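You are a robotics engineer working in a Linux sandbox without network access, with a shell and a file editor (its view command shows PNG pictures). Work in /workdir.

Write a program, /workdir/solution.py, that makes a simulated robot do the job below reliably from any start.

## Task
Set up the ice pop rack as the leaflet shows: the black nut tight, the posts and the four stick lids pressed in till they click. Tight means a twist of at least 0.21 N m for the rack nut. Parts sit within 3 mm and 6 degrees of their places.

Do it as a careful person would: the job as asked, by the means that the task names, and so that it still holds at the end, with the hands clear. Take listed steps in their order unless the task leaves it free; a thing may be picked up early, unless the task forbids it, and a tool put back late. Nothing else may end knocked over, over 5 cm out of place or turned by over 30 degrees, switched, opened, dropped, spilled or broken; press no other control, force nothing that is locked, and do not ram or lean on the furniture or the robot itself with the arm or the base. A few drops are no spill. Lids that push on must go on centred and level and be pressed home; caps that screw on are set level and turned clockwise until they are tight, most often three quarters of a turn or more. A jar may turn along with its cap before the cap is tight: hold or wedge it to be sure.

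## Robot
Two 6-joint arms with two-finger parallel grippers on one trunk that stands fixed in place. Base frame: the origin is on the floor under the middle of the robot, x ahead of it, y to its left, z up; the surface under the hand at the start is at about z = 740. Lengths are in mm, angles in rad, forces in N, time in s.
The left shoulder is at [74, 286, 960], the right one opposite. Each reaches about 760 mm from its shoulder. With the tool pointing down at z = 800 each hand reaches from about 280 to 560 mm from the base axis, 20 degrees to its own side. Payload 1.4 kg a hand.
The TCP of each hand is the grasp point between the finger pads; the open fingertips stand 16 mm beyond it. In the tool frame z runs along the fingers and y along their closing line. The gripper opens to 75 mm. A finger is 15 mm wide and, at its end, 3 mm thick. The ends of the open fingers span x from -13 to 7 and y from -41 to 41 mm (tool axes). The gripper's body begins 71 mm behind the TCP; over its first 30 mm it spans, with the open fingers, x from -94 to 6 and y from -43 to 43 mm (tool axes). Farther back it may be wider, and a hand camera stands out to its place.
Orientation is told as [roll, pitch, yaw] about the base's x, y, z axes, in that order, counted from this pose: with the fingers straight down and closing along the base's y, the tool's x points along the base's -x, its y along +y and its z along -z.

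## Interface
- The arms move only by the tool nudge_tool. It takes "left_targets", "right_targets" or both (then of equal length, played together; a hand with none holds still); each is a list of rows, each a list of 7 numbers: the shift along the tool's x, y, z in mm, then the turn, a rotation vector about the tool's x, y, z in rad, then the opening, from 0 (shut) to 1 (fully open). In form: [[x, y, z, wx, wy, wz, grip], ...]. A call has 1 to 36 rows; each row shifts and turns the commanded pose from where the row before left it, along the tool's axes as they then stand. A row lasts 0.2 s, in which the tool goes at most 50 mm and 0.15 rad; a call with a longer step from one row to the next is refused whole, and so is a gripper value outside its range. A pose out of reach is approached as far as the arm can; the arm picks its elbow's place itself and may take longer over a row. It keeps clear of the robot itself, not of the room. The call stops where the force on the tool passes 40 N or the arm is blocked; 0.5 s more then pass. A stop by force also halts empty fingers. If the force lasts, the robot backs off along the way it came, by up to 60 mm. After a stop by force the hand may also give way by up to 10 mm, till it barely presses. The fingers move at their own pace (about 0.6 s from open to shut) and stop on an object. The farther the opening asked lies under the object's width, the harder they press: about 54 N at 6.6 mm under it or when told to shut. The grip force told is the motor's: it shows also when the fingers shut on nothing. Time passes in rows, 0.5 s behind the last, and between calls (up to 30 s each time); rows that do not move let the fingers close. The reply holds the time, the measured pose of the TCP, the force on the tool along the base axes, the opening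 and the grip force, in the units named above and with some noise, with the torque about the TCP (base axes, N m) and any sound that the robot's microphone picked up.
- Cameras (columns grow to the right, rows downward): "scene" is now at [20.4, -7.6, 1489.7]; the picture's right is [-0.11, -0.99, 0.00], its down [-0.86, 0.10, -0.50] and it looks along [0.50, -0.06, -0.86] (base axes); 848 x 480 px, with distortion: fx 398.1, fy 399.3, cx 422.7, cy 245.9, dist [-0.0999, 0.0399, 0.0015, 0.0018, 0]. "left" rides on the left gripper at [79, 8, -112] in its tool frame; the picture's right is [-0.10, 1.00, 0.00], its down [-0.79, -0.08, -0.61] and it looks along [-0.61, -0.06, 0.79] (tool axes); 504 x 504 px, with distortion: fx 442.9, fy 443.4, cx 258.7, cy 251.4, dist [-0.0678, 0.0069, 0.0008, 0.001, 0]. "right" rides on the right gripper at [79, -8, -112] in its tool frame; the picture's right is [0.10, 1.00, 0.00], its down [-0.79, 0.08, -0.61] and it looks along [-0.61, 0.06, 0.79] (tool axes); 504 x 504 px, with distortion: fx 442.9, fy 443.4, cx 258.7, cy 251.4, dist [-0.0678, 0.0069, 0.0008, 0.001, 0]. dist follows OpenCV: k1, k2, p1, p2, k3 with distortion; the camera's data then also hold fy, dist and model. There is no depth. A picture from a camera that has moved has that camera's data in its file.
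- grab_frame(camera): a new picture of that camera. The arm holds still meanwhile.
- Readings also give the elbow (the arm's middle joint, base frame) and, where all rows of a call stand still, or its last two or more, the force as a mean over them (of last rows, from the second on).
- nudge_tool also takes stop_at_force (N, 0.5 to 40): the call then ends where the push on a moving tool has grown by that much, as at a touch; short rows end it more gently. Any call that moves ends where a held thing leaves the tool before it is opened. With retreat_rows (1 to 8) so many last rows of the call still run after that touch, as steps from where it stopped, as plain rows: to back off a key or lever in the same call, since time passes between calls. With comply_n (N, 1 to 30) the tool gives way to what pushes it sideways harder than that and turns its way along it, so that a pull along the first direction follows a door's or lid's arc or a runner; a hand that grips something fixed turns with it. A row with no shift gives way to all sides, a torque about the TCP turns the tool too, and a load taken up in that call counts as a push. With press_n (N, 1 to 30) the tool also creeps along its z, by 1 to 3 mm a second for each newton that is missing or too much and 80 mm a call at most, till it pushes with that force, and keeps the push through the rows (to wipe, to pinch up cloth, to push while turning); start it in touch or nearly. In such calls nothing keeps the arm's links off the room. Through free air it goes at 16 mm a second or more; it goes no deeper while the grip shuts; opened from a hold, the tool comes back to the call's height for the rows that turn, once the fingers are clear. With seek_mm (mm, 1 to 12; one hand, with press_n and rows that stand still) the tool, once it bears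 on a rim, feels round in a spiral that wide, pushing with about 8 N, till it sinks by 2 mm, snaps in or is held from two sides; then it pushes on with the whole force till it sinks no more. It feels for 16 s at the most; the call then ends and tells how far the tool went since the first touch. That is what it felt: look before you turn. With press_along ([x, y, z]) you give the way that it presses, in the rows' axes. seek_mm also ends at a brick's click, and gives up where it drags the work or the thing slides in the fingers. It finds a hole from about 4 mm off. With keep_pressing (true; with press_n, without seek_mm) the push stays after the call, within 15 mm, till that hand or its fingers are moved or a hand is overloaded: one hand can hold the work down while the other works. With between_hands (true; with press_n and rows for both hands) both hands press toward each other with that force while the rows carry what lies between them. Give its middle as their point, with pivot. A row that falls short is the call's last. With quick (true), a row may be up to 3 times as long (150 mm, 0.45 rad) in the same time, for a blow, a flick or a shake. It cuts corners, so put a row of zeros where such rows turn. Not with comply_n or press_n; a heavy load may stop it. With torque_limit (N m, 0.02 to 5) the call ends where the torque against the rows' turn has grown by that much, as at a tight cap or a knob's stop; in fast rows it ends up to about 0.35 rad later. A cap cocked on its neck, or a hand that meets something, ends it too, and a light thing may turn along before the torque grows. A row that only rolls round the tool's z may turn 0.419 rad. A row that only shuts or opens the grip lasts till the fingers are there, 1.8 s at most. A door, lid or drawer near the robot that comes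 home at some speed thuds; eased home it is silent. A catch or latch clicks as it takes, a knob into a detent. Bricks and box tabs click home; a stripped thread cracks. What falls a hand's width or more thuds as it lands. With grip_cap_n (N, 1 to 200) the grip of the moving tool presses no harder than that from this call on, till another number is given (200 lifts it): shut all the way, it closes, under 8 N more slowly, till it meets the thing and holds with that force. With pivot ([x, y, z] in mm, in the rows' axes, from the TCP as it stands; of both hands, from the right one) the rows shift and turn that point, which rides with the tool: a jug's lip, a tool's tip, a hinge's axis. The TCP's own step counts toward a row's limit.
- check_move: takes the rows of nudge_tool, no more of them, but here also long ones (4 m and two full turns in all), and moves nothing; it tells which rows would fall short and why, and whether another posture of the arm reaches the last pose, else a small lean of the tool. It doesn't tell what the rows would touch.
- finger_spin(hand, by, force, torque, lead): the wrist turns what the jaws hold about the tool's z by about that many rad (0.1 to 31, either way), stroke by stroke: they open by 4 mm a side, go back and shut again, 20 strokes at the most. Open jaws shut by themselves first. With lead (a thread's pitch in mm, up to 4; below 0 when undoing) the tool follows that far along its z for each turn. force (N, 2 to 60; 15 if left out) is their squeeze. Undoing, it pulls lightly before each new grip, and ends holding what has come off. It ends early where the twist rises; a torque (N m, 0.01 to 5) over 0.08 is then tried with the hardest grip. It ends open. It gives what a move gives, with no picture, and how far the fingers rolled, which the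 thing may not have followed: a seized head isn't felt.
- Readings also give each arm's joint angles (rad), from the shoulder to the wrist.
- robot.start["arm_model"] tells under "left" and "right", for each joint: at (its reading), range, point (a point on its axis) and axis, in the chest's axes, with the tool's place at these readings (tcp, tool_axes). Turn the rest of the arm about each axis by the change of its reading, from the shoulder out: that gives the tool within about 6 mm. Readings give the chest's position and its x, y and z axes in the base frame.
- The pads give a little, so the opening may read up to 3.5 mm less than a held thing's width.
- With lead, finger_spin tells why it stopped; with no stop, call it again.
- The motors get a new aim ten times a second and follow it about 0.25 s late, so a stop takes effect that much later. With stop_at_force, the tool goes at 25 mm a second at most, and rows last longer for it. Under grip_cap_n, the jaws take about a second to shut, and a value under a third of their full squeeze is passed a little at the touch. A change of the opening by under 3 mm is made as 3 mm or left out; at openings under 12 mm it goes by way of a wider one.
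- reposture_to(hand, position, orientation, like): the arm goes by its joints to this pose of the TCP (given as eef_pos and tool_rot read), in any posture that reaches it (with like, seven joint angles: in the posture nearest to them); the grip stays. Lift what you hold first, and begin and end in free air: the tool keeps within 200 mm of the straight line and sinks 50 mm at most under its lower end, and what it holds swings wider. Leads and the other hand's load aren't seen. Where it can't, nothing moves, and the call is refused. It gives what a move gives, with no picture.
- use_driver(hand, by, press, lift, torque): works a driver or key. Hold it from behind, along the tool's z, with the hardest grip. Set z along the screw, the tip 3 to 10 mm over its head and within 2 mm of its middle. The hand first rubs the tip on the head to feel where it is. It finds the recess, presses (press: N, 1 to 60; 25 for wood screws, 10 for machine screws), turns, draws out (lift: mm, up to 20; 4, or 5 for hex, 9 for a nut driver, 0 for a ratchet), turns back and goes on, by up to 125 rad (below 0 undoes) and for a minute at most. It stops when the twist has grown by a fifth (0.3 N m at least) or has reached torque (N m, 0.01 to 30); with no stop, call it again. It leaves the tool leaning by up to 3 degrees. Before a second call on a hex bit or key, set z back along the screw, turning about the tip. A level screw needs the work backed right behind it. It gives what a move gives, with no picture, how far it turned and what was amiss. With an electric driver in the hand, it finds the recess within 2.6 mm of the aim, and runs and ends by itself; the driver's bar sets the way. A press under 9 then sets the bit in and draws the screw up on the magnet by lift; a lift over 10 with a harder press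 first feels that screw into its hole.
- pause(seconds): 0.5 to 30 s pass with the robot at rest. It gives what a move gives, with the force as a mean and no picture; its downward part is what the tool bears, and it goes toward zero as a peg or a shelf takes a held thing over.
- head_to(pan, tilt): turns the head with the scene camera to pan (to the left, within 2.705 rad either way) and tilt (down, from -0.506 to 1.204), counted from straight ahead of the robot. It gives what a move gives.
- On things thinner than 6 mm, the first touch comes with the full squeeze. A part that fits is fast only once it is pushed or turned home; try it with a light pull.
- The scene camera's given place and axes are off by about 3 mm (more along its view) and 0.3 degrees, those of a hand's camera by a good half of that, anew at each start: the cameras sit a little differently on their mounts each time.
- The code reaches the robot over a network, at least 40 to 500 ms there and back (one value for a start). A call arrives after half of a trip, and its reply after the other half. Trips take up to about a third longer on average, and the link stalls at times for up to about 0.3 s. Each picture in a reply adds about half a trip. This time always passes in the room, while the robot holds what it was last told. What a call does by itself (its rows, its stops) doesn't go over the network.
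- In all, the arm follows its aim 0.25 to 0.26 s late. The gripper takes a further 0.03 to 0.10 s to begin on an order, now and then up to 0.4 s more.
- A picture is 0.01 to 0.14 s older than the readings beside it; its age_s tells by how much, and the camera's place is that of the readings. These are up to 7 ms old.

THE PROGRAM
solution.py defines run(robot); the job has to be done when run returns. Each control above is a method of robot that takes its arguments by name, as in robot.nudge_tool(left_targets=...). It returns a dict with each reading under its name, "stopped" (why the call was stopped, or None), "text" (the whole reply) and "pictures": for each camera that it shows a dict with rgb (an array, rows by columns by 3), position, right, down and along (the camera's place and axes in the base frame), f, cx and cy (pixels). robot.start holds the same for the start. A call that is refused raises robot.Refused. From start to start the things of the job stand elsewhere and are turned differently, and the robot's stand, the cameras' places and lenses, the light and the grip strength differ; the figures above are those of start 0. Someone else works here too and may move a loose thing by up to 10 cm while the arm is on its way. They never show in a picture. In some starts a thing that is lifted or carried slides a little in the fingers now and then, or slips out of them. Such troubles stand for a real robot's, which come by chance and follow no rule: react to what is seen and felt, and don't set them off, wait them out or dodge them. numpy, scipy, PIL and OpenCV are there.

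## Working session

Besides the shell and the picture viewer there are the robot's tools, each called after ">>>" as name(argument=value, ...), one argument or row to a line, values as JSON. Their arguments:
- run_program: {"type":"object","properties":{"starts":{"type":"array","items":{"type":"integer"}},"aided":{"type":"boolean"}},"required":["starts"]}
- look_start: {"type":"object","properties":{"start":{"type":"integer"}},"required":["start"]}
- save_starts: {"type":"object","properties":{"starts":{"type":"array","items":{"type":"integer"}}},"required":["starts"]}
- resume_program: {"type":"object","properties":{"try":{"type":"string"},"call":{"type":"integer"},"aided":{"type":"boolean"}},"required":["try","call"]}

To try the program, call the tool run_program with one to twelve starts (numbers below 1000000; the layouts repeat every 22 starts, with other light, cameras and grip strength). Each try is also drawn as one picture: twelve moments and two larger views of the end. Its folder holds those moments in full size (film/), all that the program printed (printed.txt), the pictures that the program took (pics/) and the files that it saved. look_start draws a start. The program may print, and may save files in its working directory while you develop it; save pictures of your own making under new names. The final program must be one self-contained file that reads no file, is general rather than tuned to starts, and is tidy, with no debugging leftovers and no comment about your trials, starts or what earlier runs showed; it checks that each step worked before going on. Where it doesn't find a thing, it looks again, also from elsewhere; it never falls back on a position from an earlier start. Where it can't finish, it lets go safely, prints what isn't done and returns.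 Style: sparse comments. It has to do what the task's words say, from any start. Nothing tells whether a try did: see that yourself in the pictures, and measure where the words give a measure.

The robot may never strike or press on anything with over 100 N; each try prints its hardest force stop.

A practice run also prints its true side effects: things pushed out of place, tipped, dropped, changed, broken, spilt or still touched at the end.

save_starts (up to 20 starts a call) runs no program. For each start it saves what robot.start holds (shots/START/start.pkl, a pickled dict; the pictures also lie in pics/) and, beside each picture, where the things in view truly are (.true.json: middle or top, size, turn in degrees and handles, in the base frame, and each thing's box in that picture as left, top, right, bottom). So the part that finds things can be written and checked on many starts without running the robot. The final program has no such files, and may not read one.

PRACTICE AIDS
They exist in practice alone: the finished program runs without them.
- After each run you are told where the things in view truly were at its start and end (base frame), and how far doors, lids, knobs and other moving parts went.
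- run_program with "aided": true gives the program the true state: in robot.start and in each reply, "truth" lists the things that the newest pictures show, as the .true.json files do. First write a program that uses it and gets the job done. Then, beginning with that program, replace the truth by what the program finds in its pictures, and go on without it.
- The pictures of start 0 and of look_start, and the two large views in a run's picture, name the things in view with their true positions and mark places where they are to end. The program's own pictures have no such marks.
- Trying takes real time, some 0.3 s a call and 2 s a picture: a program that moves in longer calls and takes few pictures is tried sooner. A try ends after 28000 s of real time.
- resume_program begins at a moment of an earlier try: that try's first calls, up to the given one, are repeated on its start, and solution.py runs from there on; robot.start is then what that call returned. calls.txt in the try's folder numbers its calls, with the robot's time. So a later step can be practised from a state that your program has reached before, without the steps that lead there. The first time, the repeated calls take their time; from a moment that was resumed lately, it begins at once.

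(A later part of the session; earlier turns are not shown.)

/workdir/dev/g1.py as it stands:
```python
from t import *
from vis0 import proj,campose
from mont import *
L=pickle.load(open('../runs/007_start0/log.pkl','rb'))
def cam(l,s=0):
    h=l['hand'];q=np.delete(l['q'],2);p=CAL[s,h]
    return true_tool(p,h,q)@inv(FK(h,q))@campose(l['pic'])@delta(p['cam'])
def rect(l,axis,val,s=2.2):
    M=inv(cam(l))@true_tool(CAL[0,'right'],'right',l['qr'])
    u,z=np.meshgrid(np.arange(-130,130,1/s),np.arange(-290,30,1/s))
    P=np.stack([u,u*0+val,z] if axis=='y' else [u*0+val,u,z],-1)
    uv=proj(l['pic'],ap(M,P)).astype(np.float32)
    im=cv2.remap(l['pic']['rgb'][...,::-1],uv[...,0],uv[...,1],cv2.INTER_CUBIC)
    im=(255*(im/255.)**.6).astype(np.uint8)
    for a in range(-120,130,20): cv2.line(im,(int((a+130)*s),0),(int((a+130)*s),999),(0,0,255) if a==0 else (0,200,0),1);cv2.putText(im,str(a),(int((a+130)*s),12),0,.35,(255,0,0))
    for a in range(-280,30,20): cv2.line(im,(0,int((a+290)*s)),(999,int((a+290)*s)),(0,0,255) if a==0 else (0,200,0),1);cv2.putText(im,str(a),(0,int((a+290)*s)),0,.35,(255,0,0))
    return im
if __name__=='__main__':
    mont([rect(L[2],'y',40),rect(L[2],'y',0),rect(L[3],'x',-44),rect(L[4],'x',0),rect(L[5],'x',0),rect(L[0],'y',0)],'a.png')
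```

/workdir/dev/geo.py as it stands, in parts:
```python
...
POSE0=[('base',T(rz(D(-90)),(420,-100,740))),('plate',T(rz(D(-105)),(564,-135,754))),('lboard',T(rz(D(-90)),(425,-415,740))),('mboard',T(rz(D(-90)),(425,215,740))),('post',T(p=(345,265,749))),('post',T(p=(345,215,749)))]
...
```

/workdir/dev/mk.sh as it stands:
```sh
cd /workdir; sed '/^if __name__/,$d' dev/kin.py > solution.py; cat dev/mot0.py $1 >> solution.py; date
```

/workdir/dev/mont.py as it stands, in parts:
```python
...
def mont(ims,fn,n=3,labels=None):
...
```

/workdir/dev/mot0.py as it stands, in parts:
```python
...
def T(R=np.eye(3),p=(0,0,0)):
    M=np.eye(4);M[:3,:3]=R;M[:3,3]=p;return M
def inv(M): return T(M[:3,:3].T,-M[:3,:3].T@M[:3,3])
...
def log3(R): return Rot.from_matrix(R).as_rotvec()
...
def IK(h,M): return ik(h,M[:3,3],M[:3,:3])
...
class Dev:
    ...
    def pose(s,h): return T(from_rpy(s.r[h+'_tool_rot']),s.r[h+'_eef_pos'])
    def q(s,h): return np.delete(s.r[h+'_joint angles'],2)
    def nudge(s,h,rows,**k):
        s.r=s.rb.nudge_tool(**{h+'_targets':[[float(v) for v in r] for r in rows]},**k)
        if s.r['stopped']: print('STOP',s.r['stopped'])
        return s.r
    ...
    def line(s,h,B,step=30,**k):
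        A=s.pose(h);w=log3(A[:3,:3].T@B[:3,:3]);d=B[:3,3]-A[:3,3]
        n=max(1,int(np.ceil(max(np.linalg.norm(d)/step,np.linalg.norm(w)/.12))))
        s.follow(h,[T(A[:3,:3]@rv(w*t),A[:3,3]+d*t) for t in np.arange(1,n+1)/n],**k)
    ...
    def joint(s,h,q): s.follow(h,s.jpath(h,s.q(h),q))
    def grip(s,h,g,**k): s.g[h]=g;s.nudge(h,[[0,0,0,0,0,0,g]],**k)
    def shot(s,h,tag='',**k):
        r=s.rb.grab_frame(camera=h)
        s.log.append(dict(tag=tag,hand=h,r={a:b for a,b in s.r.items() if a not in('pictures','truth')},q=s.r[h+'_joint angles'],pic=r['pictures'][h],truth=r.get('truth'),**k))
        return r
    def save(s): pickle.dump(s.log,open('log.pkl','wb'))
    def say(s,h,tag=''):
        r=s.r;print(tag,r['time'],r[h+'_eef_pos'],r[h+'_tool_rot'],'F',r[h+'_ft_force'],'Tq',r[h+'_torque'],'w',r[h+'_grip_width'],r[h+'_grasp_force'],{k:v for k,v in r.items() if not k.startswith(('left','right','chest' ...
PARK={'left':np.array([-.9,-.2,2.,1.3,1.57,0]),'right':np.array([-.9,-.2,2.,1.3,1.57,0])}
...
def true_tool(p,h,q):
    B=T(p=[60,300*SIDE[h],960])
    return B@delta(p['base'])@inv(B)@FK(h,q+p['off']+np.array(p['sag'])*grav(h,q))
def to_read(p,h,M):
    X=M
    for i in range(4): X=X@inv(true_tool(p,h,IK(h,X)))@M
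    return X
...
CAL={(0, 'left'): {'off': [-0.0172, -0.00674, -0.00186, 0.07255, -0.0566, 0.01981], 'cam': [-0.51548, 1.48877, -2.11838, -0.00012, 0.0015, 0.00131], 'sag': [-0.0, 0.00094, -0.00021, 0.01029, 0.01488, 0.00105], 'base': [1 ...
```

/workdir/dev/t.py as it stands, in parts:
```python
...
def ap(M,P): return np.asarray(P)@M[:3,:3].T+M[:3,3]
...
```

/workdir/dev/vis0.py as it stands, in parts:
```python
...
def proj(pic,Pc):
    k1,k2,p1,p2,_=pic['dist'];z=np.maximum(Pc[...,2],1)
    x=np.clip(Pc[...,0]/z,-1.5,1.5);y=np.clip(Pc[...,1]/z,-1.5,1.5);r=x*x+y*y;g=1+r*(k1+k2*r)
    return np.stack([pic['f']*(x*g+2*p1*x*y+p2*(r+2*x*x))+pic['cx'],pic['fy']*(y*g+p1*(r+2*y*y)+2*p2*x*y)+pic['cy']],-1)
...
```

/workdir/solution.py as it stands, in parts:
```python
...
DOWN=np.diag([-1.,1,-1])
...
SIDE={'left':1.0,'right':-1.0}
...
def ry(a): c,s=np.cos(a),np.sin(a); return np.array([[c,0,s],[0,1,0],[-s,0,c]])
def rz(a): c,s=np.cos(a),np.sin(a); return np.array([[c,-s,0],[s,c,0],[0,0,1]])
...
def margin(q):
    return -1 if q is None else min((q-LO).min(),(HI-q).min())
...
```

View /workdir/start0/pics/000_scene.png

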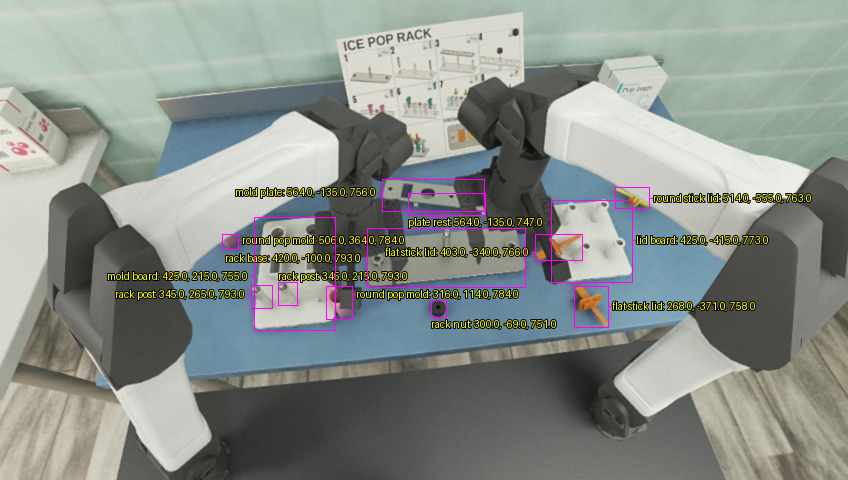

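```bash
cd /workdir; ls runs/006_start0 runs/006_start0/pics | head -30; cat shots/0/pics/000_scene.true.json | head -60; cat dev/exp3.py; cat dev/mont.py
```

```text
runs/006_start0:
calls.txt
film
film.png
log.pkl
pics
printed.txt
solution.py

runs/006_start0/pics:
000_left.json
000_left.png
000_right.json
000_right.png
000_scene.json
000_scene.png
005_left.json
005_left.png
008_left.json
008_left.png
010_left.json
010_left.png
013_left.json
013_left.png
015_left.json
015_left.png
018_left.json
018_left.png
021_left.json
021_left.png
{"time_s": 0.0, "things": [{"name": "mold plate", "centre": [564.0, -135.0, 756.0], "size": [312.0, 56.0, 5.0], "yaw": -105.0, "tilt": 0, "foot_top_z": [754.0, 759.0], "box": [382, 179, 484, 211]}, {"name": "round pop mold", "centre": [316.0, 114.0, 784.0], "size": [40.0, 40.0, 88.0], "yaw": -27.0, "tilt": 0, "foot_top_z": [740.0, 828.0], "box": [326, 286, 352, 319]}, {"name": "round pop mold", "centre": [506.0, 364.0, 784.0], "size": [40.0, 40.0, 88.0], "yaw": -160.0, "tilt": 0, "foot_top_z": [740.0, 828.0], "box": [222, 234, 238, 249]}, {"name": "flat pop mold", "centre": [623.0, 93.0, 784.0], "size": [30.0, 46.0, 88.0], "yaw": -115.0, "tilt": 0, "foot_top_z": [740.0, 828.0]}, {"name": "rack post", "centre": [345.0, 265.0, 793.0], "size": [18.0, 18.0, 88.0], "yaw": -90.0, "tilt": 0, "foot_top_z": [749.0, 837.0], "box": [251, 285, 272, 308]}, {"name": "rack post", "centre": [345.0, 215.0, 793.0], "size": [18.0, 18.0, 88.0], "yaw": -90.0, "tilt": 0, "foot_top_z": [749.0, 837.0], "box": [278, 282, 297, 305]}, {"name": "rack nut", "centre": [300.0, -69.0, 751.0], "size": [30.0, 30.0, 22.0], "yaw": -73.0, "tilt": 0, "foot_top_z": [740.0, 762.0], "box": [431, 300, 446, 317]}, {"name": "round stick lid", "centre": [514.0, -555.0, 763.0], "size":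 [42.0, 42.0, 100.0], "yaw": -112.0, "tilt": 110, "foot_top_z": [726.0, 800.0], "box": [615, 187, 649, 208]}, {"name": "flat stick lid", "centre": [403.0, -340.0, 766.0], "size": [32.0, 50.0, 100.0], "yaw": 90.0, "tilt": 115, "foot_top_z": [728.0, 803.0], "box": [535, 234, 582, 260]}, {"name": "flat stick lid", "centre": [268.0, -371.0, 758.0], "size": [32.0, 50.0, 100.0], "yaw": 10.0, "tilt": 107, "foot_top_z": [729.0, 788.0], "box": [574, 286, 608, 327]}, {"name": "rack base", "centre": [420.0, -100.0, 793.0], "size": [330.0, 110.0, 106.0], "yaw": -90.0, "tilt": 0, "foot_top_z": [740.0, 846.0], "box": [367, 228, 525, 287]}, {"name": "mold board", "centre": [425.0, 215.0, 755.0], "size": [160.0, 250.0, 30.0], "yaw": -90.0, "tilt": 0, "foot_top_z": [740.0, 770.0], "box": [254, 217, 335, 330]}, {"name": "plate rest", "centre": [564.0, -135.0, 747.0], "size": [200.0, 56.0, 14.0], "yaw": -105.0, "tilt": 0, "foot_top_z": [740.0, 754.0], "box": [408, 193, 485, 215]}, {"name": "lid board", "centre": [425.0, -415.0, 773.0], "size": [150.0, 190.0, 66.0], "yaw": -90.0, "tilt": 0, "foot_top_z": [740.0, 806.0], "box": [551, 200, 632, 282]}]}def run(robot):
    d=Dev(robot);rng=np.random.default_rng(1)
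    tr={t['name']:np.array(t['centre']) for t in robot.start['truth']}
    for h in SIDE: d.joint(h,PARK[h])
    def safe(M):
        P=ap(M,GP);return P[:,2].min()>868 and P[:,0].max()<tr['rack base'][0]+250 and P[:,0].min()>150
    for h in SIDE:
        n=0
        while n<22:
            q=rng.uniform([-.5,-.2,.6,-.9,.7,-1.9],[1.1,1.2,2.6,1.5,2.45,1.9]);M=FK(h,q)
            C=M@T(p=[79,0,-112]);a=M[:3,:3]@[-.45,0,.89]
            if a[2]>-.45: continue
            dist=(750-C[2,3])/a[2];hit=C[:3,3]+a*dist
            cs=[tr['rack base']+[20,y,0] for y in(-110,0,110)]+[tr['mold board'],tr['lid board']]
            if dist>400 or min(np.linalg.norm((hit-c)[:2]) for c in cs)>45: continue
            path=d.jpath(h,d.q(h),q)
            if not safe(M) or not all(ap(m,GP)[:,2].min()>866 and ap(m,GP)[:,0].max()<tr['rack base'][0]+255 for m in path): continue
            d.g[h]=[1,1,1,1,.75,.5,.25,0][n%8] if n<8 else 1
            qa=d.q(h);d.follow(h,path);e=inv(M)@d.pose(h)
            print(h,n,'err',M[:3,:3]@e[:3,3],np.degrees(log3(e[:3,:3])),'dq',np.degrees(d.q(h)-q),d.r[h+'_ft_force'])
            d.shot(h,'cal',qa=qa);n+=1
        d.joint(h,np.r_[d.q(h)[0],PARK[h][1:]]);d.joint(h,PARK[h])
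    d.save()
import cv2,numpy as np
def mont(ims,fn,n=3,labels=None):
    ims=[np.ascontiguousarray(i) for i in ims]
    if labels is not None:
        for i,l in zip(ims,labels): cv2.putText(i,str(l),(5,20),0,0.6,(0,255,255),2)
    H=max(i.shape[0] for i in ims);W=max(i.shape[1] for i in ims)
    ims=[cv2.copyMakeBorder(i,0,H-i.shape[0],0,W-i.shape[1],0) for i in ims]
    while len(ims)%n: ims.append(ims[0]*0)
    cv2.imwrite(fn,np.vstack([np.hstack(ims[k:k+n]) for k in range(0,len(ims),n)]))
```

```bash
cd /workdir; cat > dev/x5.py <<'EOF'
def gp(p,phi,th): return T(rz(phi)@ry(-th)@DOWN,p)
class X(Dev):
    st=0
    def true(s,h): return true_tool(CAL[s.st,h],h,s.q(h))
    def rd(s,h,M): return to_read(CAL[s.st,h],h,M)
    def rep(s,h,tag):
        M=s.true(h);r=s.r
        print(tag,'t',r['time'],'p',M[:3,3],'F',r[h+'_ft_force'],'Tq',r[h+'_torque'],'w',r[h+'_grip_width'],r[h+'_grasp_force'],{k:v for k,v in r.items() if not k.startswith(('left','right','chest','head','time','text','pict','truth')) and v})
    def go(s,h,M,fix=3,step=25,**k):
        B=s.rd(h,M);s.line(h,B,step,**k);es=[]
        for i in range(fix+1):
            e=inv(s.pose(h))@B;es.append((round(np.linalg.norm(e[:3,3]),1),round(np.degrees(np.linalg.norm(log3(e[:3,:3]))),2)))
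            if es[-1][0]<.5 or i==fix: break
            s.line(h,B)
        print('  go',[(float(a),float(b)) for a,b in es])
    def fly(s,h,M):
        s.joint(h,IK(h,s.rd(h,M)))
    def down(s,h): return [float(v) for v in s.true(h)[:3,:3].T@[0,0,-1]]
    def press(s,h,n,rows=5,**k):
        s.nudge(h,[[0,0,0,0,0,0,s.g[h]]]*rows,press_n=n,press_along=s.down(h),**k);s.rep(h,f'press {n} {k}');print('   TEXT',[l for l in s.r['text'].split('\n') if not l.startswith(('left','right','chest','head','time'))])
    def look(s,h,tag,*names):
        r=s.shot(h,tag)
        for t in r.get('truth') or []:
            if any(n in t['name'] for n in names): print('   truth',tag,t['name'],t['centre'],t['yaw'],t['tilt'],t['foot_top_z'])
    def open(s,h,w): s.grip(h,w/75)
def up(M,d): return T(p=[0,0,d])@M
def best(h,fn,cands):
    sc=[min(margin(IK(h,M)) for M in fn(*c)) for c in cands];i=int(np.argmax(sc));print('best',h,np.array(cands[i]),sc[i]);return fn(*cands[i])
def az(h,p): return np.arctan2(p[1]-300*SIDE[h],p[0]-60)
EOF
cat > dev/exp5.py <<'EOF'
def run(robot):
    d=X(robot)
    for h in SIDE: d.joint(h,PARK[h])
    for h,src,dst,th,off in (('left',(345,265),(420,42),.45,0),('right',(345,215),(420,-242),.75,2.5)):
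        A=gp([*src,815],az(h,src),th);B=gp([dst[0]+off,dst[1],816],az(h,dst),th)
        d.g[h]=40/75;d.fly(h,up(A,110));d.go(h,up(A,45));d.look(h,'post pre','post');d.go(h,A);d.look(h,'post at','post')
        d.open(h,0);d.rep(h,'grasped');d.go(h,up(A,30),0,10);d.rep(h,'lifted');d.look(h,'post held','post')
        d.go(h,up(A,120),0);d.fly(h,up(B,120));d.go(h,up(B,20));d.rep(h,'hover');d.look(h,'post hover','post','base')
        d.press(h,5,8);d.look(h,'post p5','post','base')
        d.press(h,10,5,seek_mm=5)
        d.press(h,15);d.press(h,22);d.press(h,30);d.look(h,'post p30','post','base')
        d.open(h,40);d.rep(h,'opened');d.go(h,up(B,110),0);d.look(h,'post done','post','base')
        d.joint(h,np.r_[d.q(h)[0],PARK[h][1:]]);d.joint(h,PARK[h])
    h='right'
    P=T(rz(np.radians(-105)),(564,-135,756.5));Q=T(rz(np.radians(-90)),(420,-100,831.5))
    G=T(rz(np.pi/2)@ry(-.55)@DOWN,(81,0,0))@T(p=[3,0,-8]);A=P@G;B=Q@G
    d.g[h]=36/75;d.fly(h,up(A,150));d.go(h,up(A,40));d.look(h,'plate pre','plate');d.go(h,A,step=10);d.rep(h,'at');d.look(h,'plate at','plate')
    d.open(h,0);d.rep(h,'grasped');d.go(h,up(A,30),0,10);d.rep(h,'lifted');d.look(h,'plate held','plate')
    d.go(h,up(A,125),0);d.go(h,up(B,50),0);d.go(h,up(B,25));d.rep(h,'hover');d.look(h,'plate hover','plate','base')
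    d.press(h,3,8);d.look(h,'plate p3','plate','base')
    d.press(h,8,5,seek_mm=5);d.look(h,'plate seek','plate','base')
    d.open(h,36);d.rep(h,'opened');d.go(h,up(B,80),0);d.look(h,'plate done','plate','base')
    d.save()
EOF
sed -i 's#cat dev/mot0.py $1#cat dev/mot0.py dev/x5.py $1#' dev/mk.sh; sh dev/mk.sh dev/exp5.py; python -c "
from solution import *
for h,src,dst,th,off in (('left',(345,265),(420,42),.45,0),('right',(345,215),(420,-242),.75,2.5)):
    A=gp([*src,815],az(h,src),th);B=gp([dst[0]+off,dst[1],816],az(h,dst),th)
    print([margin(IK(h,to_read(CAL[0,h],h,up(M,z)))) for M in (A,B) for z in (0,120)])
h='right'
P=T(rz(np.radians(-105)),(564,-135,756.5));Q=T(rz(np.radians(-90)),(420,-100,831.5))
G=T(rz(np.pi/2)@ry(-.55)@DOWN,(81,0,0))@T(p=[3,0,-8]);A=P@G;B=Q@G
print(A,B,[margin(IK(h,to_read(CAL[0,h],h,M))) for M in (A,up(A,150),B,up(B,80))])
"
```

```text
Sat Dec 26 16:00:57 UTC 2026
[np.float64(0.508147676823071), np.float64(0.8457807005449363), np.float64(1.213441597729796), np.float64(0.8421433702560102)]
[np.float64(1.1445961930728323), np.float64(0.9285702937410567), np.float64(0.6167666319215099), np.float64(0.871713230106482)]
[[  -0.82    0.26    0.5   536.53]
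 [   0.22    0.97   -0.14 -211.5 ]
 [  -0.52    0.     -0.85  761.75]
 [   0.      0.      0.      1.  ]] [[  -0.85    0.      0.52  413.26]
 [  -0.      1.      0.   -181.  ]
 [  -0.52    0.     -0.85  836.75]
 [   0.      0.      0.      1.  ]] [np.float64(1.2344215034923338), np.float64(0.8081003046534734), np.float64(0.9082304722643362), np.float64(0.9852552858184216)]
```

```bash
cd /workdir/dev; python - <<'EOF'
import pickle,cv2,numpy as np
from mont import *
L=pickle.load(open('../runs/007_start0/log.pkl','rb'))
print([(i,l['tag'],l['hand']) for i,l in enumerate(L)])
L5=pickle.load(open('../runs/005_start0/log.pkl','rb'))
print([(i,l['tag'],l['hand']) for i,l in enumerate(L5)])
mont([l['pic']['rgb'][...,::-1] for l in L5[:12]],'a.png',4,list(range(12)))
EOF
```

```text
[(0, 'gripper', 'left'), (1, 'gripper', 'left'), (2, 'gripper', 'left'), (3, 'gripper', 'left'), (4, 'gripper', 'left'), (5, 'gripper', 'left'), (6, 'lid', 'right'), (7, 'lid', 'right'), (8, 'lid', 'right'), (9, 'lid', 'right'), (10, 'lid', 'right')]
[(0, 'base', 'right'), (1, 'base', 'right'), (2, 'base', 'right'), (3, 'base', 'right'), (4, 'socket', 'right'), (5, 'socket', 'right'), (6, 'socket', 'right'), (7, 'nut', 'right'), (8, 'nut', 'right'), (9, 'flatlid', 'right'), (10, 'flatlid', 'right'), (11, 'flatlid', 'right'), (12, 'lidboard', 'right'), (13, 'lidboard', 'right'), (14, 'lidboard', 'right'), (15, 'roundmold', 'left'), (16, 'roundmold', 'left'), (17, 'roundmold', 'left'), (18, 'posts', 'left'), (19, 'posts', 'left'), (20, 'posts', 'left'), (21, 'moldboard', 'left'), (22, 'moldboard', 'left'), (23, 'moldboard', 'left')]
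```

View /workdir/dev/a.png

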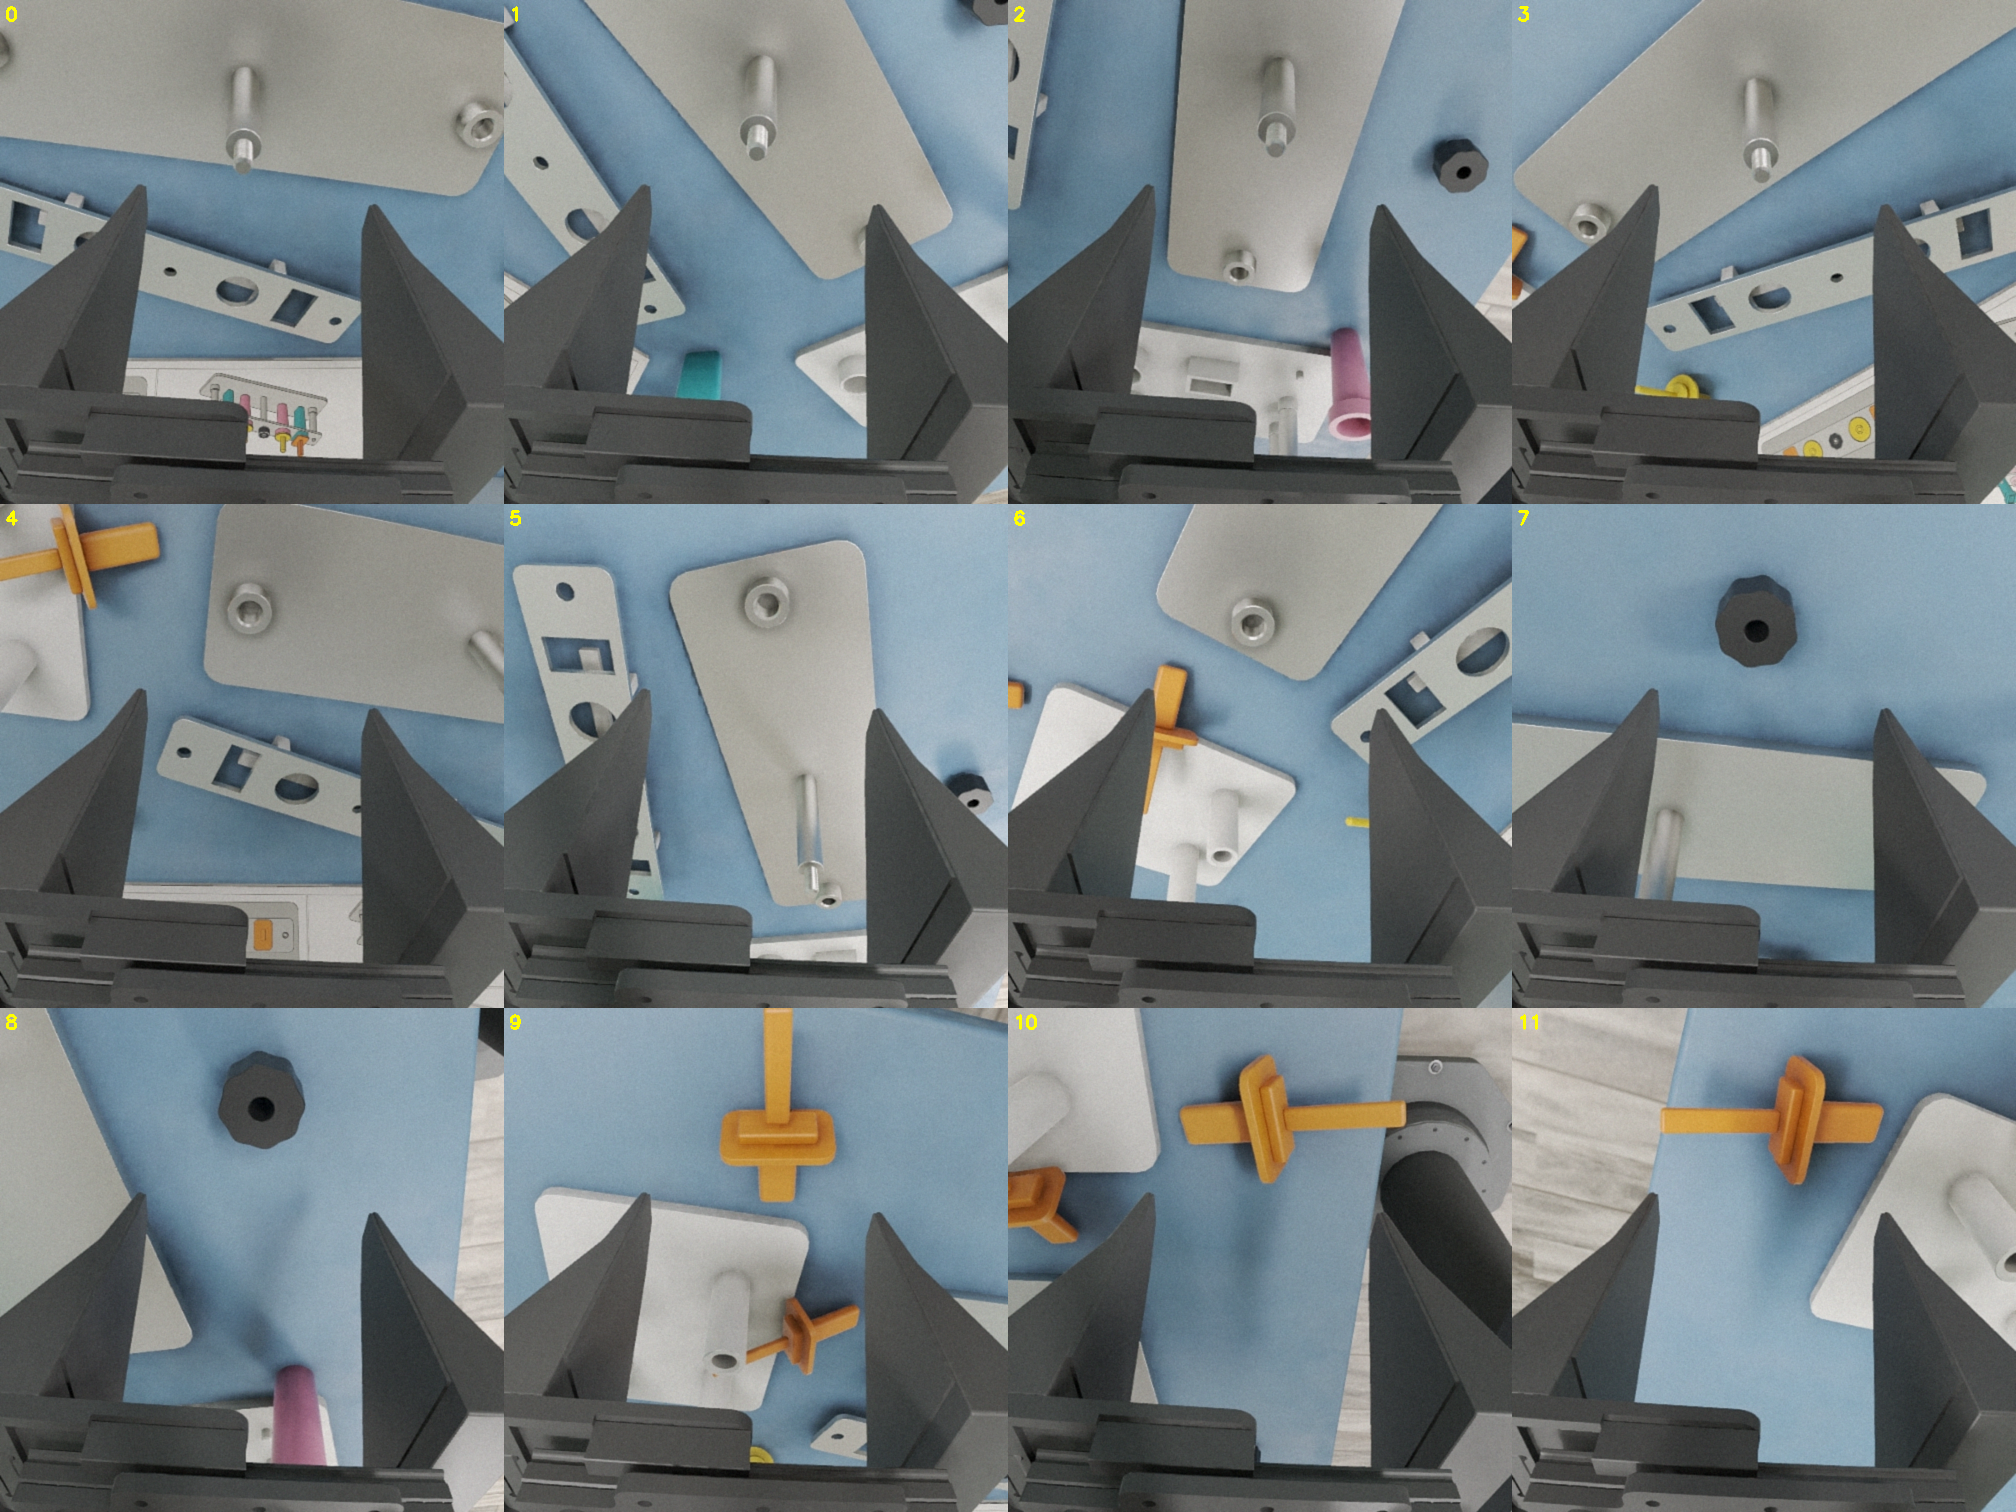

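```bash
cd /workdir/dev; python - <<'EOF'
from g1 import *
L5=pickle.load(open('../runs/005_start0/log.pkl','rb'))
from geo import POSE0
P=T(rz(np.radians(-105)),(564,-135,740))
ims=[]
for i in (0,3,4,5):
  for z in (19,):
    l=L5[i];M=inv(cam(l))@P;s=4
    u,v=np.meshgrid(np.arange(-20,165,1/s)*(1 if i in(4,5) else -1),np.arange(-45,45,1/s))
    uv=proj(l['pic'],ap(M,np.stack([u,v,u*0+z],-1))).astype(np.float32)
    im=cv2.remap(l['pic']['rgb'][...,::-1],uv[...,0],uv[...,1],cv2.INTER_CUBIC)
    for a in range(-20,165,20): cv2.putText(im,str(a),(int((a+20)*s),12),0,.4,(255,0,0));cv2.line(im,(int((a+20)*s),0),(int((a+20)*s),20),(0,0,255))
    print(inv(M)[:3,3]);ims.append(im)
l=L[2];M=inv(cam(l))@true_tool(CAL[0,'right'],'right',l['qr']);s=4
for val in (38,-38):
    u,z=np.meshgrid(np.arange(-110,75,1/s),np.arange(-60,30,1/s))
    uv=proj(l['pic'],ap(M,np.stack([u,u*0+val,z],-1))).astype(np.float32)
    im=cv2.remap(l['pic']['rgb'][...,::-1],uv[...,0],uv[...,1],cv2.INTER_CUBIC);im=(255*(im/255.)**.6).astype(np.uint8)
    for a in range(-100,70,20): cv2.line(im,(int((a+110)*s),0),(int((a+110)*s),999),(0,0,255) if a==0 else (0,200,0),1)
    for a in range(-60,30,20): cv2.line(im,(0,int((a+60)*s)),(999,int((a+60)*s)),(0,0,255) if a==0 else (0,200,0),1)
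    ims.append(im)
print(inv(M)[:3,3])
mont(ims,'a.png',2)
EOF
```

```text
[  36.66 -227.9   259.37]
[ -26.19 -230.58  261.33]
[ 175.49 -200.85  253.  ]
[ 228.02 -112.47  255.67]
[ 41.52 340.49 -82.47]
```

View /workdir/dev/a.png

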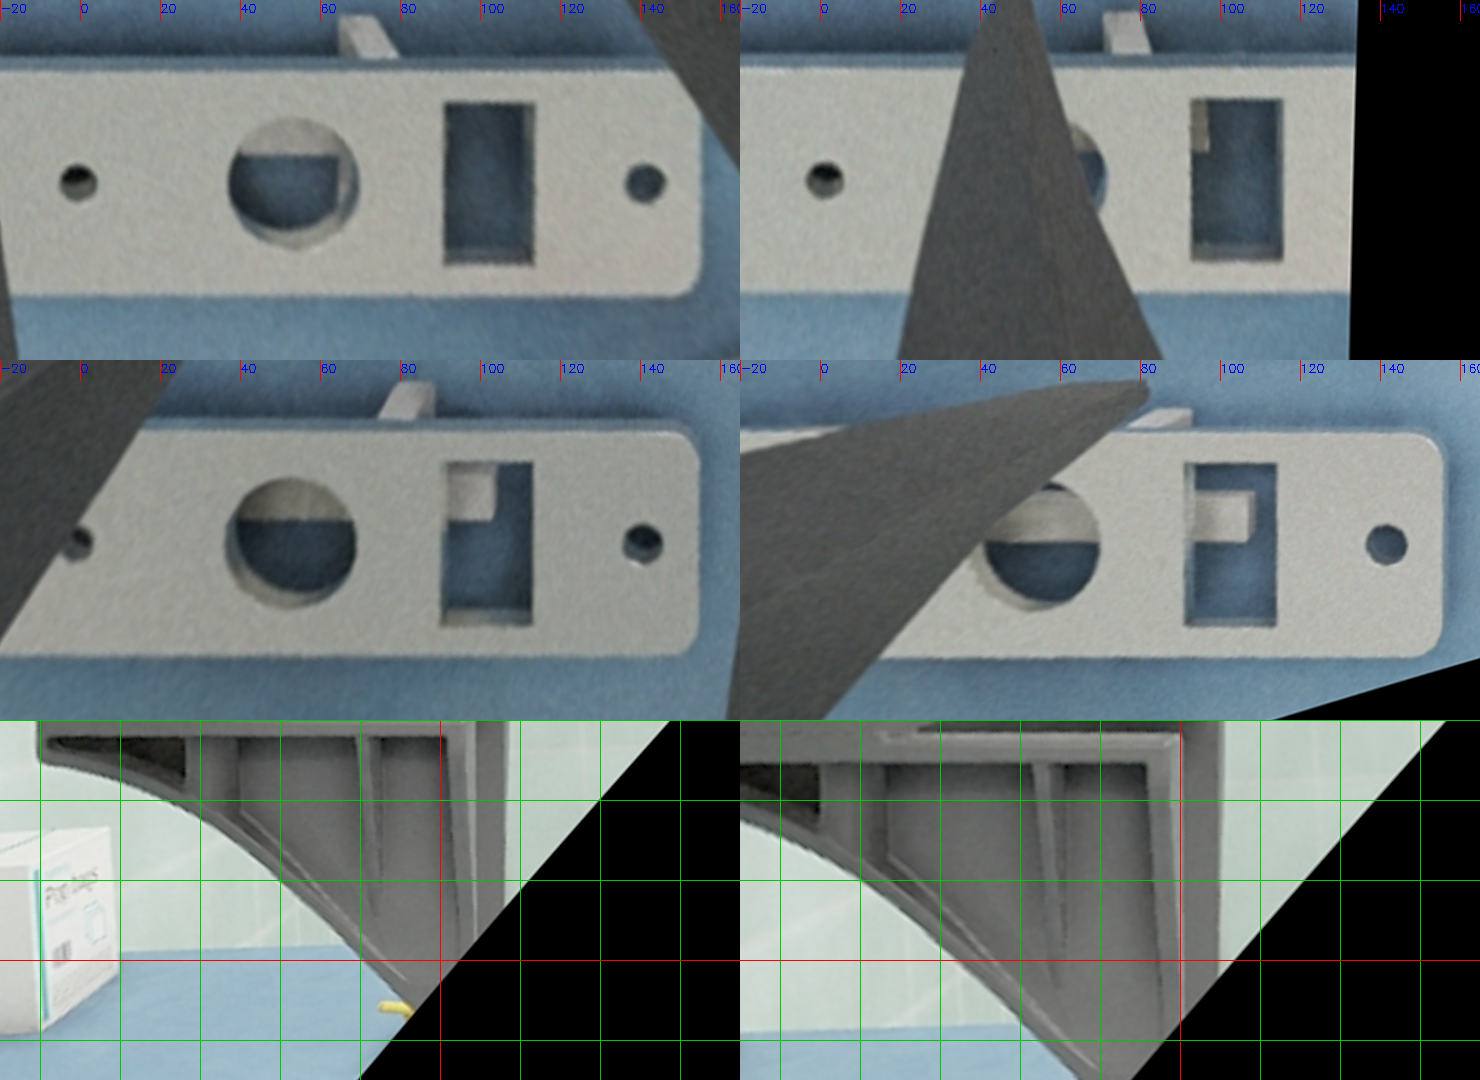

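```bash
cd /workdir; sed -i 's#G=T(rz(np.pi/2)@ry(-.55)@DOWN,(81,0,0))@T(p=\[3,0,-8\])#G=T(rz(np.pi/2)@ry(-.55)@DOWN,(79.5,-5,9.5))#; s#d.g\[h\]=36/75#d.g[h]=44/75#; s#d.open(h,36)#d.open(h,44)#' dev/exp5.py; sh dev/mk.sh dev/exp5.py
```

```text
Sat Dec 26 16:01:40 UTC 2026
```

>>> run_program(
  starts=[0],
  aided=true,
)

```text
start 0: the program ran to its end; ended at 143 s after 92 calls; force stops 4, the hardest at 55 N; side effects: none; picture: runs/008_start0/film.png
truly, at the start (base frame, mm): mold plate middle [564.0, -135.0, 756.0], turned -105.0 degrees; round pop mold middle [316.0, 114.0, 784.0], turned -27.0 degrees; round pop mold middle [506.0, 364.0, 784.0], turned -160.0 degrees; flat pop mold middle [623.0, 93.0, 784.0], turned -115.0 degrees; rack post middle [345.0, 265.0, 793.0], turned -90.0 degrees; rack post middle [345.0, 215.0, 793.0], turned -90.0 degrees; rack nut middle [300.0, -69.0, 751.0], turned -73.0 degrees; round stick lid middle [514.0, -555.0, 763.0], turned -112.0 degrees; flat stick lid middle [403.0, -340.0, 766.0], turned 90.0 degrees; flat stick lid middle [268.0, -371.0, 758.0], turned 10.0 degrees; rack base middle [420.0, -100.0, 793.0], turned -90.0 degrees; mold board middle [425.0, 215.0, 755.0], turned -90.0 degrees; plate rest middle [564.0, -135.0, 747.0], turned -105.0 degrees; lid board middle [425.0, -415.0, 773.0], turned -90.0 degrees
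truly, at the end (base frame, mm): mold plate middle [474.0, -101.0, 749.0], turned -95.0 degrees; round pop mold middle [316.0, 114.0, 784.0], turned -27.0 degrees; round pop mold middle [506.0, 364.0, 784.0], turned -160.0 degrees; flat pop mold middle [623.0, 93.0, 784.0], turned -115.0 degrees; flat pop mold middle [673.0, 179.0, 784.0], turned -74.0 degrees; rack post middle [419.0, 40.0, 794.0], turned -121.0 degrees; rack post middle [405.0, -243.0, 794.0], turned -145.0 degrees; rack nut middle [300.0, -69.0, 751.0], turned -73.0 degrees; round stick lid middle [596.0, -332.0, 763.0], turned 20.0 degrees; round stick lid middle [514.0, -555.0, 763.0], turned -112.0 degrees; flat stick lid middle [403.0, -340.0, 766.0], turned 90.0 degrees; flat stick lid middle [268.0, -371.0, 758.0], turned 10.0 degrees; rack base middle [412.0, -102.0, 793.0], turned -93.0 degrees; plate rest middle [564.0, -135.0, 747.0], turned -105.0 degrees; lid board middle [425.0, -415.0, 773.0], turned -90.0 degrees; ice pop rack leaflet middle [791.0, -130.0, 873.0], turned -82.0 degrees
03, 0.02, 0.03] w 43.7 0.1 {'stops so far': '4, the hardest at 55 N'}
   truth plate at mold plate [564.0, -135.0, 756.0] -105.0 0 [754.0, 759.0]
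   truth plate at plate rest [564.0, -135.0, 747.0] -105.0 0 [740.0, 754.0]
grasped t 113.4 p [ 538.81 -211.5   765.86] F [1.8, 0.3, 0.5] Tq [0.0, 0.07, 0.0] w 21.7 53.8 {'stops so far': '4, the hardest at 55 N'}
  go [(6.6, 1.24)]
lifted t 114.8 p [ 534.21 -211.64  791.62] F [0.9, 0.1, -3.0] Tq [-0.12, 0.03, 0.02] w 21.7 53.8 {'stops so far': '4, the hardest at 55 N'}
   truth plate held mold plate [558.0, -136.0, 781.0] -105.0 1 [777.0, 786.0]
   truth plate held plate rest [564.0, -135.0, 747.0] -105.0 0 [740.0, 754.0]
  go [(0.8, 0.31)]
  go [(1.2, 0.35)]
  go [(2.0, 0.18), (1.1, 0.15), (0.2, 0.15)]
hover t 121.2 p [ 414.73 -179.26  865.65] F [0.5, -0.3, -1.0] Tq [-0.17, 0.0, 0.01] w 21.7 53.0 {'stops so far': '4, the hardest at 55 N'}
   truth plate hover mold plate [419.0, -100.0, 856.0] -90.0 0 [853.0, 860.0]
   truth plate hover rack base [412.0, -102.0, 793.0] -93.0 0 [740.0, 846.0]
   truth plate hover plate rest [564.0, -135.0, 747.0] -105.0 0 [740.0, 754.0]
press 3 {} t 123.6 p [ 414.42 -179.23  857.44] F [-0.4, 0.3, 2.3] Tq [0.17, 0.06, 0.06] w 21.6 53.3 {'stops so far': '4, the hardest at 55 N'}
   TEXT ['stops so far: 4, the hardest at 55 N']
   truth plate p3 mold plate [419.0, -100.0, 849.0] -90.0 0 [846.0, 851.0]
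   truth plate p3 rack base [412.0, -102.0, 793.0] -93.0 0 [740.0, 846.0]
   truth plate p3 plate rest [564.0, -135.0, 747.0] -105.0 0 [740.0, 754.0]
press 8 {'seek_mm': 5} t 140.8 p [ 421.39 -177.54  854.38] F [-3.0, -0.7, 9.0] Tq [-0.21, 0.23, 0.17] w 21.4 51.6 {'the right tool went since the first touch': [6.1, 1.9, -2.6], 'stops so far': '4, the hardest at 55 N'}
   TEXT ['the right tool went since the first touch: [6.1, 1.9, -2.6]', 'stops so far: 4, the hardest at 55 N']
   truth plate seek mold plate [424.0, -97.0, 849.0] -89.0 4 [837.0, 861.0]
   truth plate seek rack base [412.0, -102.0, 793.0] -93.0 0 [740.0, 846.0]
   truth plate seek plate rest [564.0, -135.0, 747.0] -105.0 0 [740.0, 754.0]
opened t 142.0 p [ 426.49 -175.01  854.42] F [0.7, 0.5, 0.3] Tq [-0.03, 0.04, -0.01] w 44.4 0.1 {'stops so far': '4, the hardest at 55 N'}
  go [(2.5, 0.44)]
   truth plate done mold plate [474.0, -101.0, 749.0] -95.0 168 [740.0, 758.0]
   truth plate done rack base [412.0, -102.0, 793.0] -93.0 0 [740.0, 846.0]
   truth plate done plate rest [564.0, -135.0, 747.0] -105.0 0 [740.0, 754.0]
```

```bash
cd /workdir; sed "s/{'stops so far[^}]*}//" runs/008_start0/printed.txt | head -78 | cut -c1-260; cd dev; python - <<'EOF'
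import pickle,cv2,numpy as np
from mont import *
L=pickle.load(open('../runs/008_start0/log.pkl','rb'))
print([(i,l['tag']) for i,l in enumerate(L)])
ii=[0,1,2,3,4,6,10,11,14,15,17,18]
mont([L[i]['pic']['rgb'][...,::-1] for i in ii],'a.png',4,[L[i]['tag'] for i in ii])
EOF
```

```text
  go [(1.5, 0.35), (0.8, 0.16), (0.8, 0.16), (1.3, 0.26)]
   truth post pre rack post [345.0, 265.0, 793.0] -90.0 0 [749.0, 837.0]
   truth post pre rack post [345.0, 215.0, 793.0] -90.0 0 [749.0, 837.0]
  go [(1.5, 0.27), (1.1, 0.32), (0.4, 0.32)]
   truth post at rack post [345.0, 265.0, 793.0] -90.0 0 [749.0, 837.0]
   truth post at rack post [345.0, 215.0, 793.0] -90.0 0 [749.0, 837.0]
grasped t 17.6 p [343.9  264.8  815.15] F [-0.5, -0.1, 3.3] Tq [0.03, 0.08, 0.05] w 16.6 53.3 {}
  go [(3.0, 0.17)]
lifted t 18.8 p [342.62 266.39 843.15] F [-0.5, 0.6, -0.4] Tq [0.0, -0.01, 0.04] w 16.6 54.1 {}
   truth post held rack post [344.0, 266.0, 821.0] -90.0 0 [777.0, 865.0]
   truth post held rack post [345.0, 215.0, 793.0] -90.0 0 [749.0, 837.0]
  go [(1.3, 0.14)]
  go [(1.7, 0.24), (1.3, 0.32), (1.3, 0.19), (0.9, 0.22)]
hover t 26.8 p [420.88  42.09 836.16] F [-0.7, -0.2, -0.1] Tq [-0.01, -0.02, -0.04] w 16.6 53.8 {}
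   truth post hover rack post [422.0, 42.0, 813.0] -119.0 0 [769.0, 857.0]
   truth post hover rack post [345.0, 215.0, 793.0] -90.0 0 [749.0, 837.0]
   truth post hover rack base [420.0, -100.0, 793.0] -90.0 0 [740.0, 846.0]
press 5 {} t 29.1 p [421.52  41.69 827.44] F [-2.2, 0.8, 2.8] Tq [0.06, 0.06, -0.03] w 16.6 54.2 {}
   TEXT []
   truth post p5 rack post [422.0, 41.0, 805.0] -119.0 0 [761.0, 850.0]
   truth post p5 rack post [345.0, 215.0, 793.0] -90.0 0 [749.0, 837.0]
   truth post p5 rack base [420.0, -100.0, 793.0] -90.0 0 [740.0, 846.0]
STOP stopped in row 5 (left hand): it sank and bears again, or is held from two sides; the commanded pose is now the measured one
press 10 {'seek_mm': 5} t 41.8 p [420.01  44.09 816.08] F [0.2, -2.5, 2.3] Tq [0.56, -0.06, 0.03] w 16.6 53.9 {'stopped': 'stopped in row 5 (left hand): it sank and bears again, or is held from two sides; the commanded pose is now the measured one', 'the left 
   TEXT ['the left tool went since the first touch: [-2.1, 1.0, -11.4]', 'heard: snap', 'stopped in row 5 (left hand): it sank and bears again, or is held from two sides; the commanded pose is now the measured one']
press 15 {} t 43.4 p [420.19  44.51 814.21] F [-3.1, 0.3, 14.7] Tq [0.56, 0.03, 0.03] w 16.6 54.4 {}
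   TEXT []
press 22 {} t 45.0 p [420.08  44.65 813.64] F [-5.4, 0.4, 21.2] Tq [0.48, 0.05, -0.02] w 16.6 53.8 {}
   TEXT []
press 30 {} t 46.6 p [419.95  44.46 811.78] F [-8.2, 3.5, 28.5] Tq [0.48, -0.04, -0.03] w 16.6 53.9 {}
   TEXT []
   truth post p30 rack post [420.0, 42.0, 794.0] -118.0 0 [750.0, 838.0]
   truth post p30 rack post [345.0, 215.0, 793.0] -90.0 0 [749.0, 837.0]
   truth post p30 rack base [420.0, -100.0, 793.0] -90.0 0 [740.0, 846.0]
opened t 48.0 p [421.49  45.56 800.8 ] F [1.2, -0.6, -0.7] Tq [0.0, 0.02, 0.03] w 39.6 0.1 {}
  go [(3.8, 0.14)]
   truth post done rack post [420.0, 42.0, 794.0] -118.0 0 [750.0, 838.0]
   truth post done rack post [345.0, 215.0, 793.0] -90.0 0 [749.0, 837.0]
   truth post done rack base [420.0, -100.0, 793.0] -90.0 0 [740.0, 846.0]
  go [(0.8, 0.23), (1.9, 0.2), (1.4, 0.33), (1.2, 0.17)]
   truth post pre rack post [420.0, 42.0, 794.0] -118.0 0 [750.0, 838.0]
   truth post pre rack post [345.0, 215.0, 793.0] -90.0 0 [749.0, 837.0]
  go [(2.5, 0.3), (1.3, 0.14), (1.5, 0.48), (2.4, 0.34)]
   truth post at rack post [420.0, 42.0, 794.0] -118.0 0 [750.0, 838.0]
   truth post at rack post [345.0, 215.0, 793.0] -90.0 0 [749.0, 837.0]
grasped t 70.6 p [342.93 214.38 812.81] F [0.2, 0.2, -0.8] Tq [0.01, -0.01, 0.02] w 16.7 53.7 {}
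  go [(2.0, 0.51)]
lifted t 72.0 p [345.46 214.3  842.98] F [0.2, -0.3, -1.8] Tq [0.03, 0.01, 0.01] w 16.7 54.1 {}
   truth post held rack post [420.0, 42.0, 794.0] -118.0 0 [750.0, 838.0]
   truth post held rack post [345.0, 216.0, 823.0] -90.0 0 [779.0, 867.0]
  go [(3.6, 0.14)]
  go [(3.4, 0.39), (0.4, 0.22)]
hover t 79.8 p [ 422.86 -242.47  836.41] F [-0.3, -1.1, 0.6] Tq [-0.02, 0.0, 0.0] w 16.7 53.9 {}
   truth post hover rack post [420.0, 42.0, 794.0] -118.0 0 [750.0, 838.0]
   truth post hover rack post [422.0, -243.0, 815.0] -142.0 0 [771.0, 859.0]
   truth post hover rack base [420.0, -100.0, 793.0] -90.0 0 [740.0, 846.0]
press 5 {} t 82.2 p [ 423.23 -241.67  825.47] F [0.0, -0.2, -1.4] Tq [0.03, -0.01, 0.02] w 16.7 54.0 {}
   TEXT []
   truth post p5 rack post [420.0, 42.0, 794.0] -118.0 0 [750.0, 838.0]
   truth post p5 rack post [421.0, -242.0, 804.0] -142.0 3 [759.0, 849.0]
   truth post p5 rack base [420.0, -100.0, 793.0] -90.0 0 [740.0, 846.0]
STOP stopped in row 5 (right hand): the force on the tool passed its limit at 45 N (the readings are from after the stop); the commanded pose is now the measured one
press 10 {'seek_mm': 5} t 86.7 p [ 407.55 -243.36  814.68] F [-1.7, 1.1, 5.1] Tq [-0.02, -0.05, 0.04] w 16.7 53.8 {'stopped': 'stopped in row 5 (right hand): the force on the tool passed its limit at 45 N (the readings are from after the stop); the commanded p
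   TEXT ['the right tool went since the first touch: [-16.2, -1.8, -1.0]', 'heard: snap', 'stops so far: 1, the hardest at 45 N', 'stopped in row 5 (right hand): the force on the tool passed its limit at 45 N (the readings are from after the stop); the command
STOP stopped in row 3 (right hand): the force on the tool passed its limit at 45 N (the readings are from after the stop); the commanded pose is now the measured one
press 15 {} t 88.3 p [ 407.34 -242.66  815.01] F [-1.5, 0.4, 4.6] Tq [0.02, -0.08, 0.04] w 16.7 54.0 {'stopped': 'stopped in row 3 (right hand): the force on the tool passed its limit at 45 N (the readings are from after the stop); the commanded pose is now th
   TEXT ['stops so far: 2, the hardest at 45 N', 'stopped in row 3 (right hand): the force on the tool passed its limit at 45 N (the readings are from after the stop); the commanded pose is now the measured one']
STOP stopped in row 3 (right hand): the force on the tool passed its limit at 55 N (the readings are from after the stop); the commanded pose is now the measured one
press 22 {} t 89.8 p [ 407.53 -242.97  814.46] F [-2.7, -0.2, 5.5] Tq [0.09, 0.0, -0.05] w 16.7 53.9 {'stopped': 'stopped in row 3 (right hand): the force on the tool passed its limit at 55 N (the readings are from after the stop); the commanded pose is now th
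   TEXT ['stops so far: 3, the hardest at 55 N', 'stopped in row 3 (right hand): the force on the tool passed its limit at 55 N (the readings are from after the stop); the commanded pose is now the measured one']
STOP stopped in row 3 (right hand): the force on the tool passed its limit at 47 N (the readings are from after the stop); the commanded pose is now the measured one
press 30 {} t 91.3 p [ 408.88 -242.67  814.31] F [-2.9, -0.6, 2.5] Tq [0.05, -0.24, -0.02] w 16.7 53.9 {'stopped': 'stopped in row 3 (right hand): the force on the tool passed its limit at 47 N (the readings are from after the stop); the commanded pose is now 
   TEXT ['stops so far: 4, the hardest at 55 N', 'stopped in row 3 (right hand): the force on the tool passed its limit at 47 N (the readings are from after the stop); the commanded pose is now the measured one']
   truth post p30 rack post [419.0, 40.0, 794.0] -121.0 0 [750.0, 838.0]
   truth post p30 rack post [405.0, -243.0, 794.0] -145.0 0 [750.0, 838.0]
   truth post p30 rack base [412.0, -102.0, 793.0] -93.0 0 [740.0, 846.0]
opened t 92.5 p [ 405.76 -243.19  814.61] F [0.7, -0.4, -0.9] Tq [0.04, -0.02, 0.01] w 39.7 0.1 
  go [(3.0, 0.17)]
[(0, 'post pre'), (1, 'post at'), (2, 'post held'), (3, 'post hover'), (4, 'post p5'), (5, 'post p30'), (6, 'post done'), (7, 'post pre'), (8, 'post at'), (9, 'post held'), (10, 'post hover'), (11, 'post p5'), (12, 'post p30'), (13, 'post done'), (14, 'plate pre'), (15, 'plate at'), (16, 'plate held'), (17, 'plate hover'), (18, 'plate p3'), (19, 'plate seek'), (20, 'plate done')]
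```

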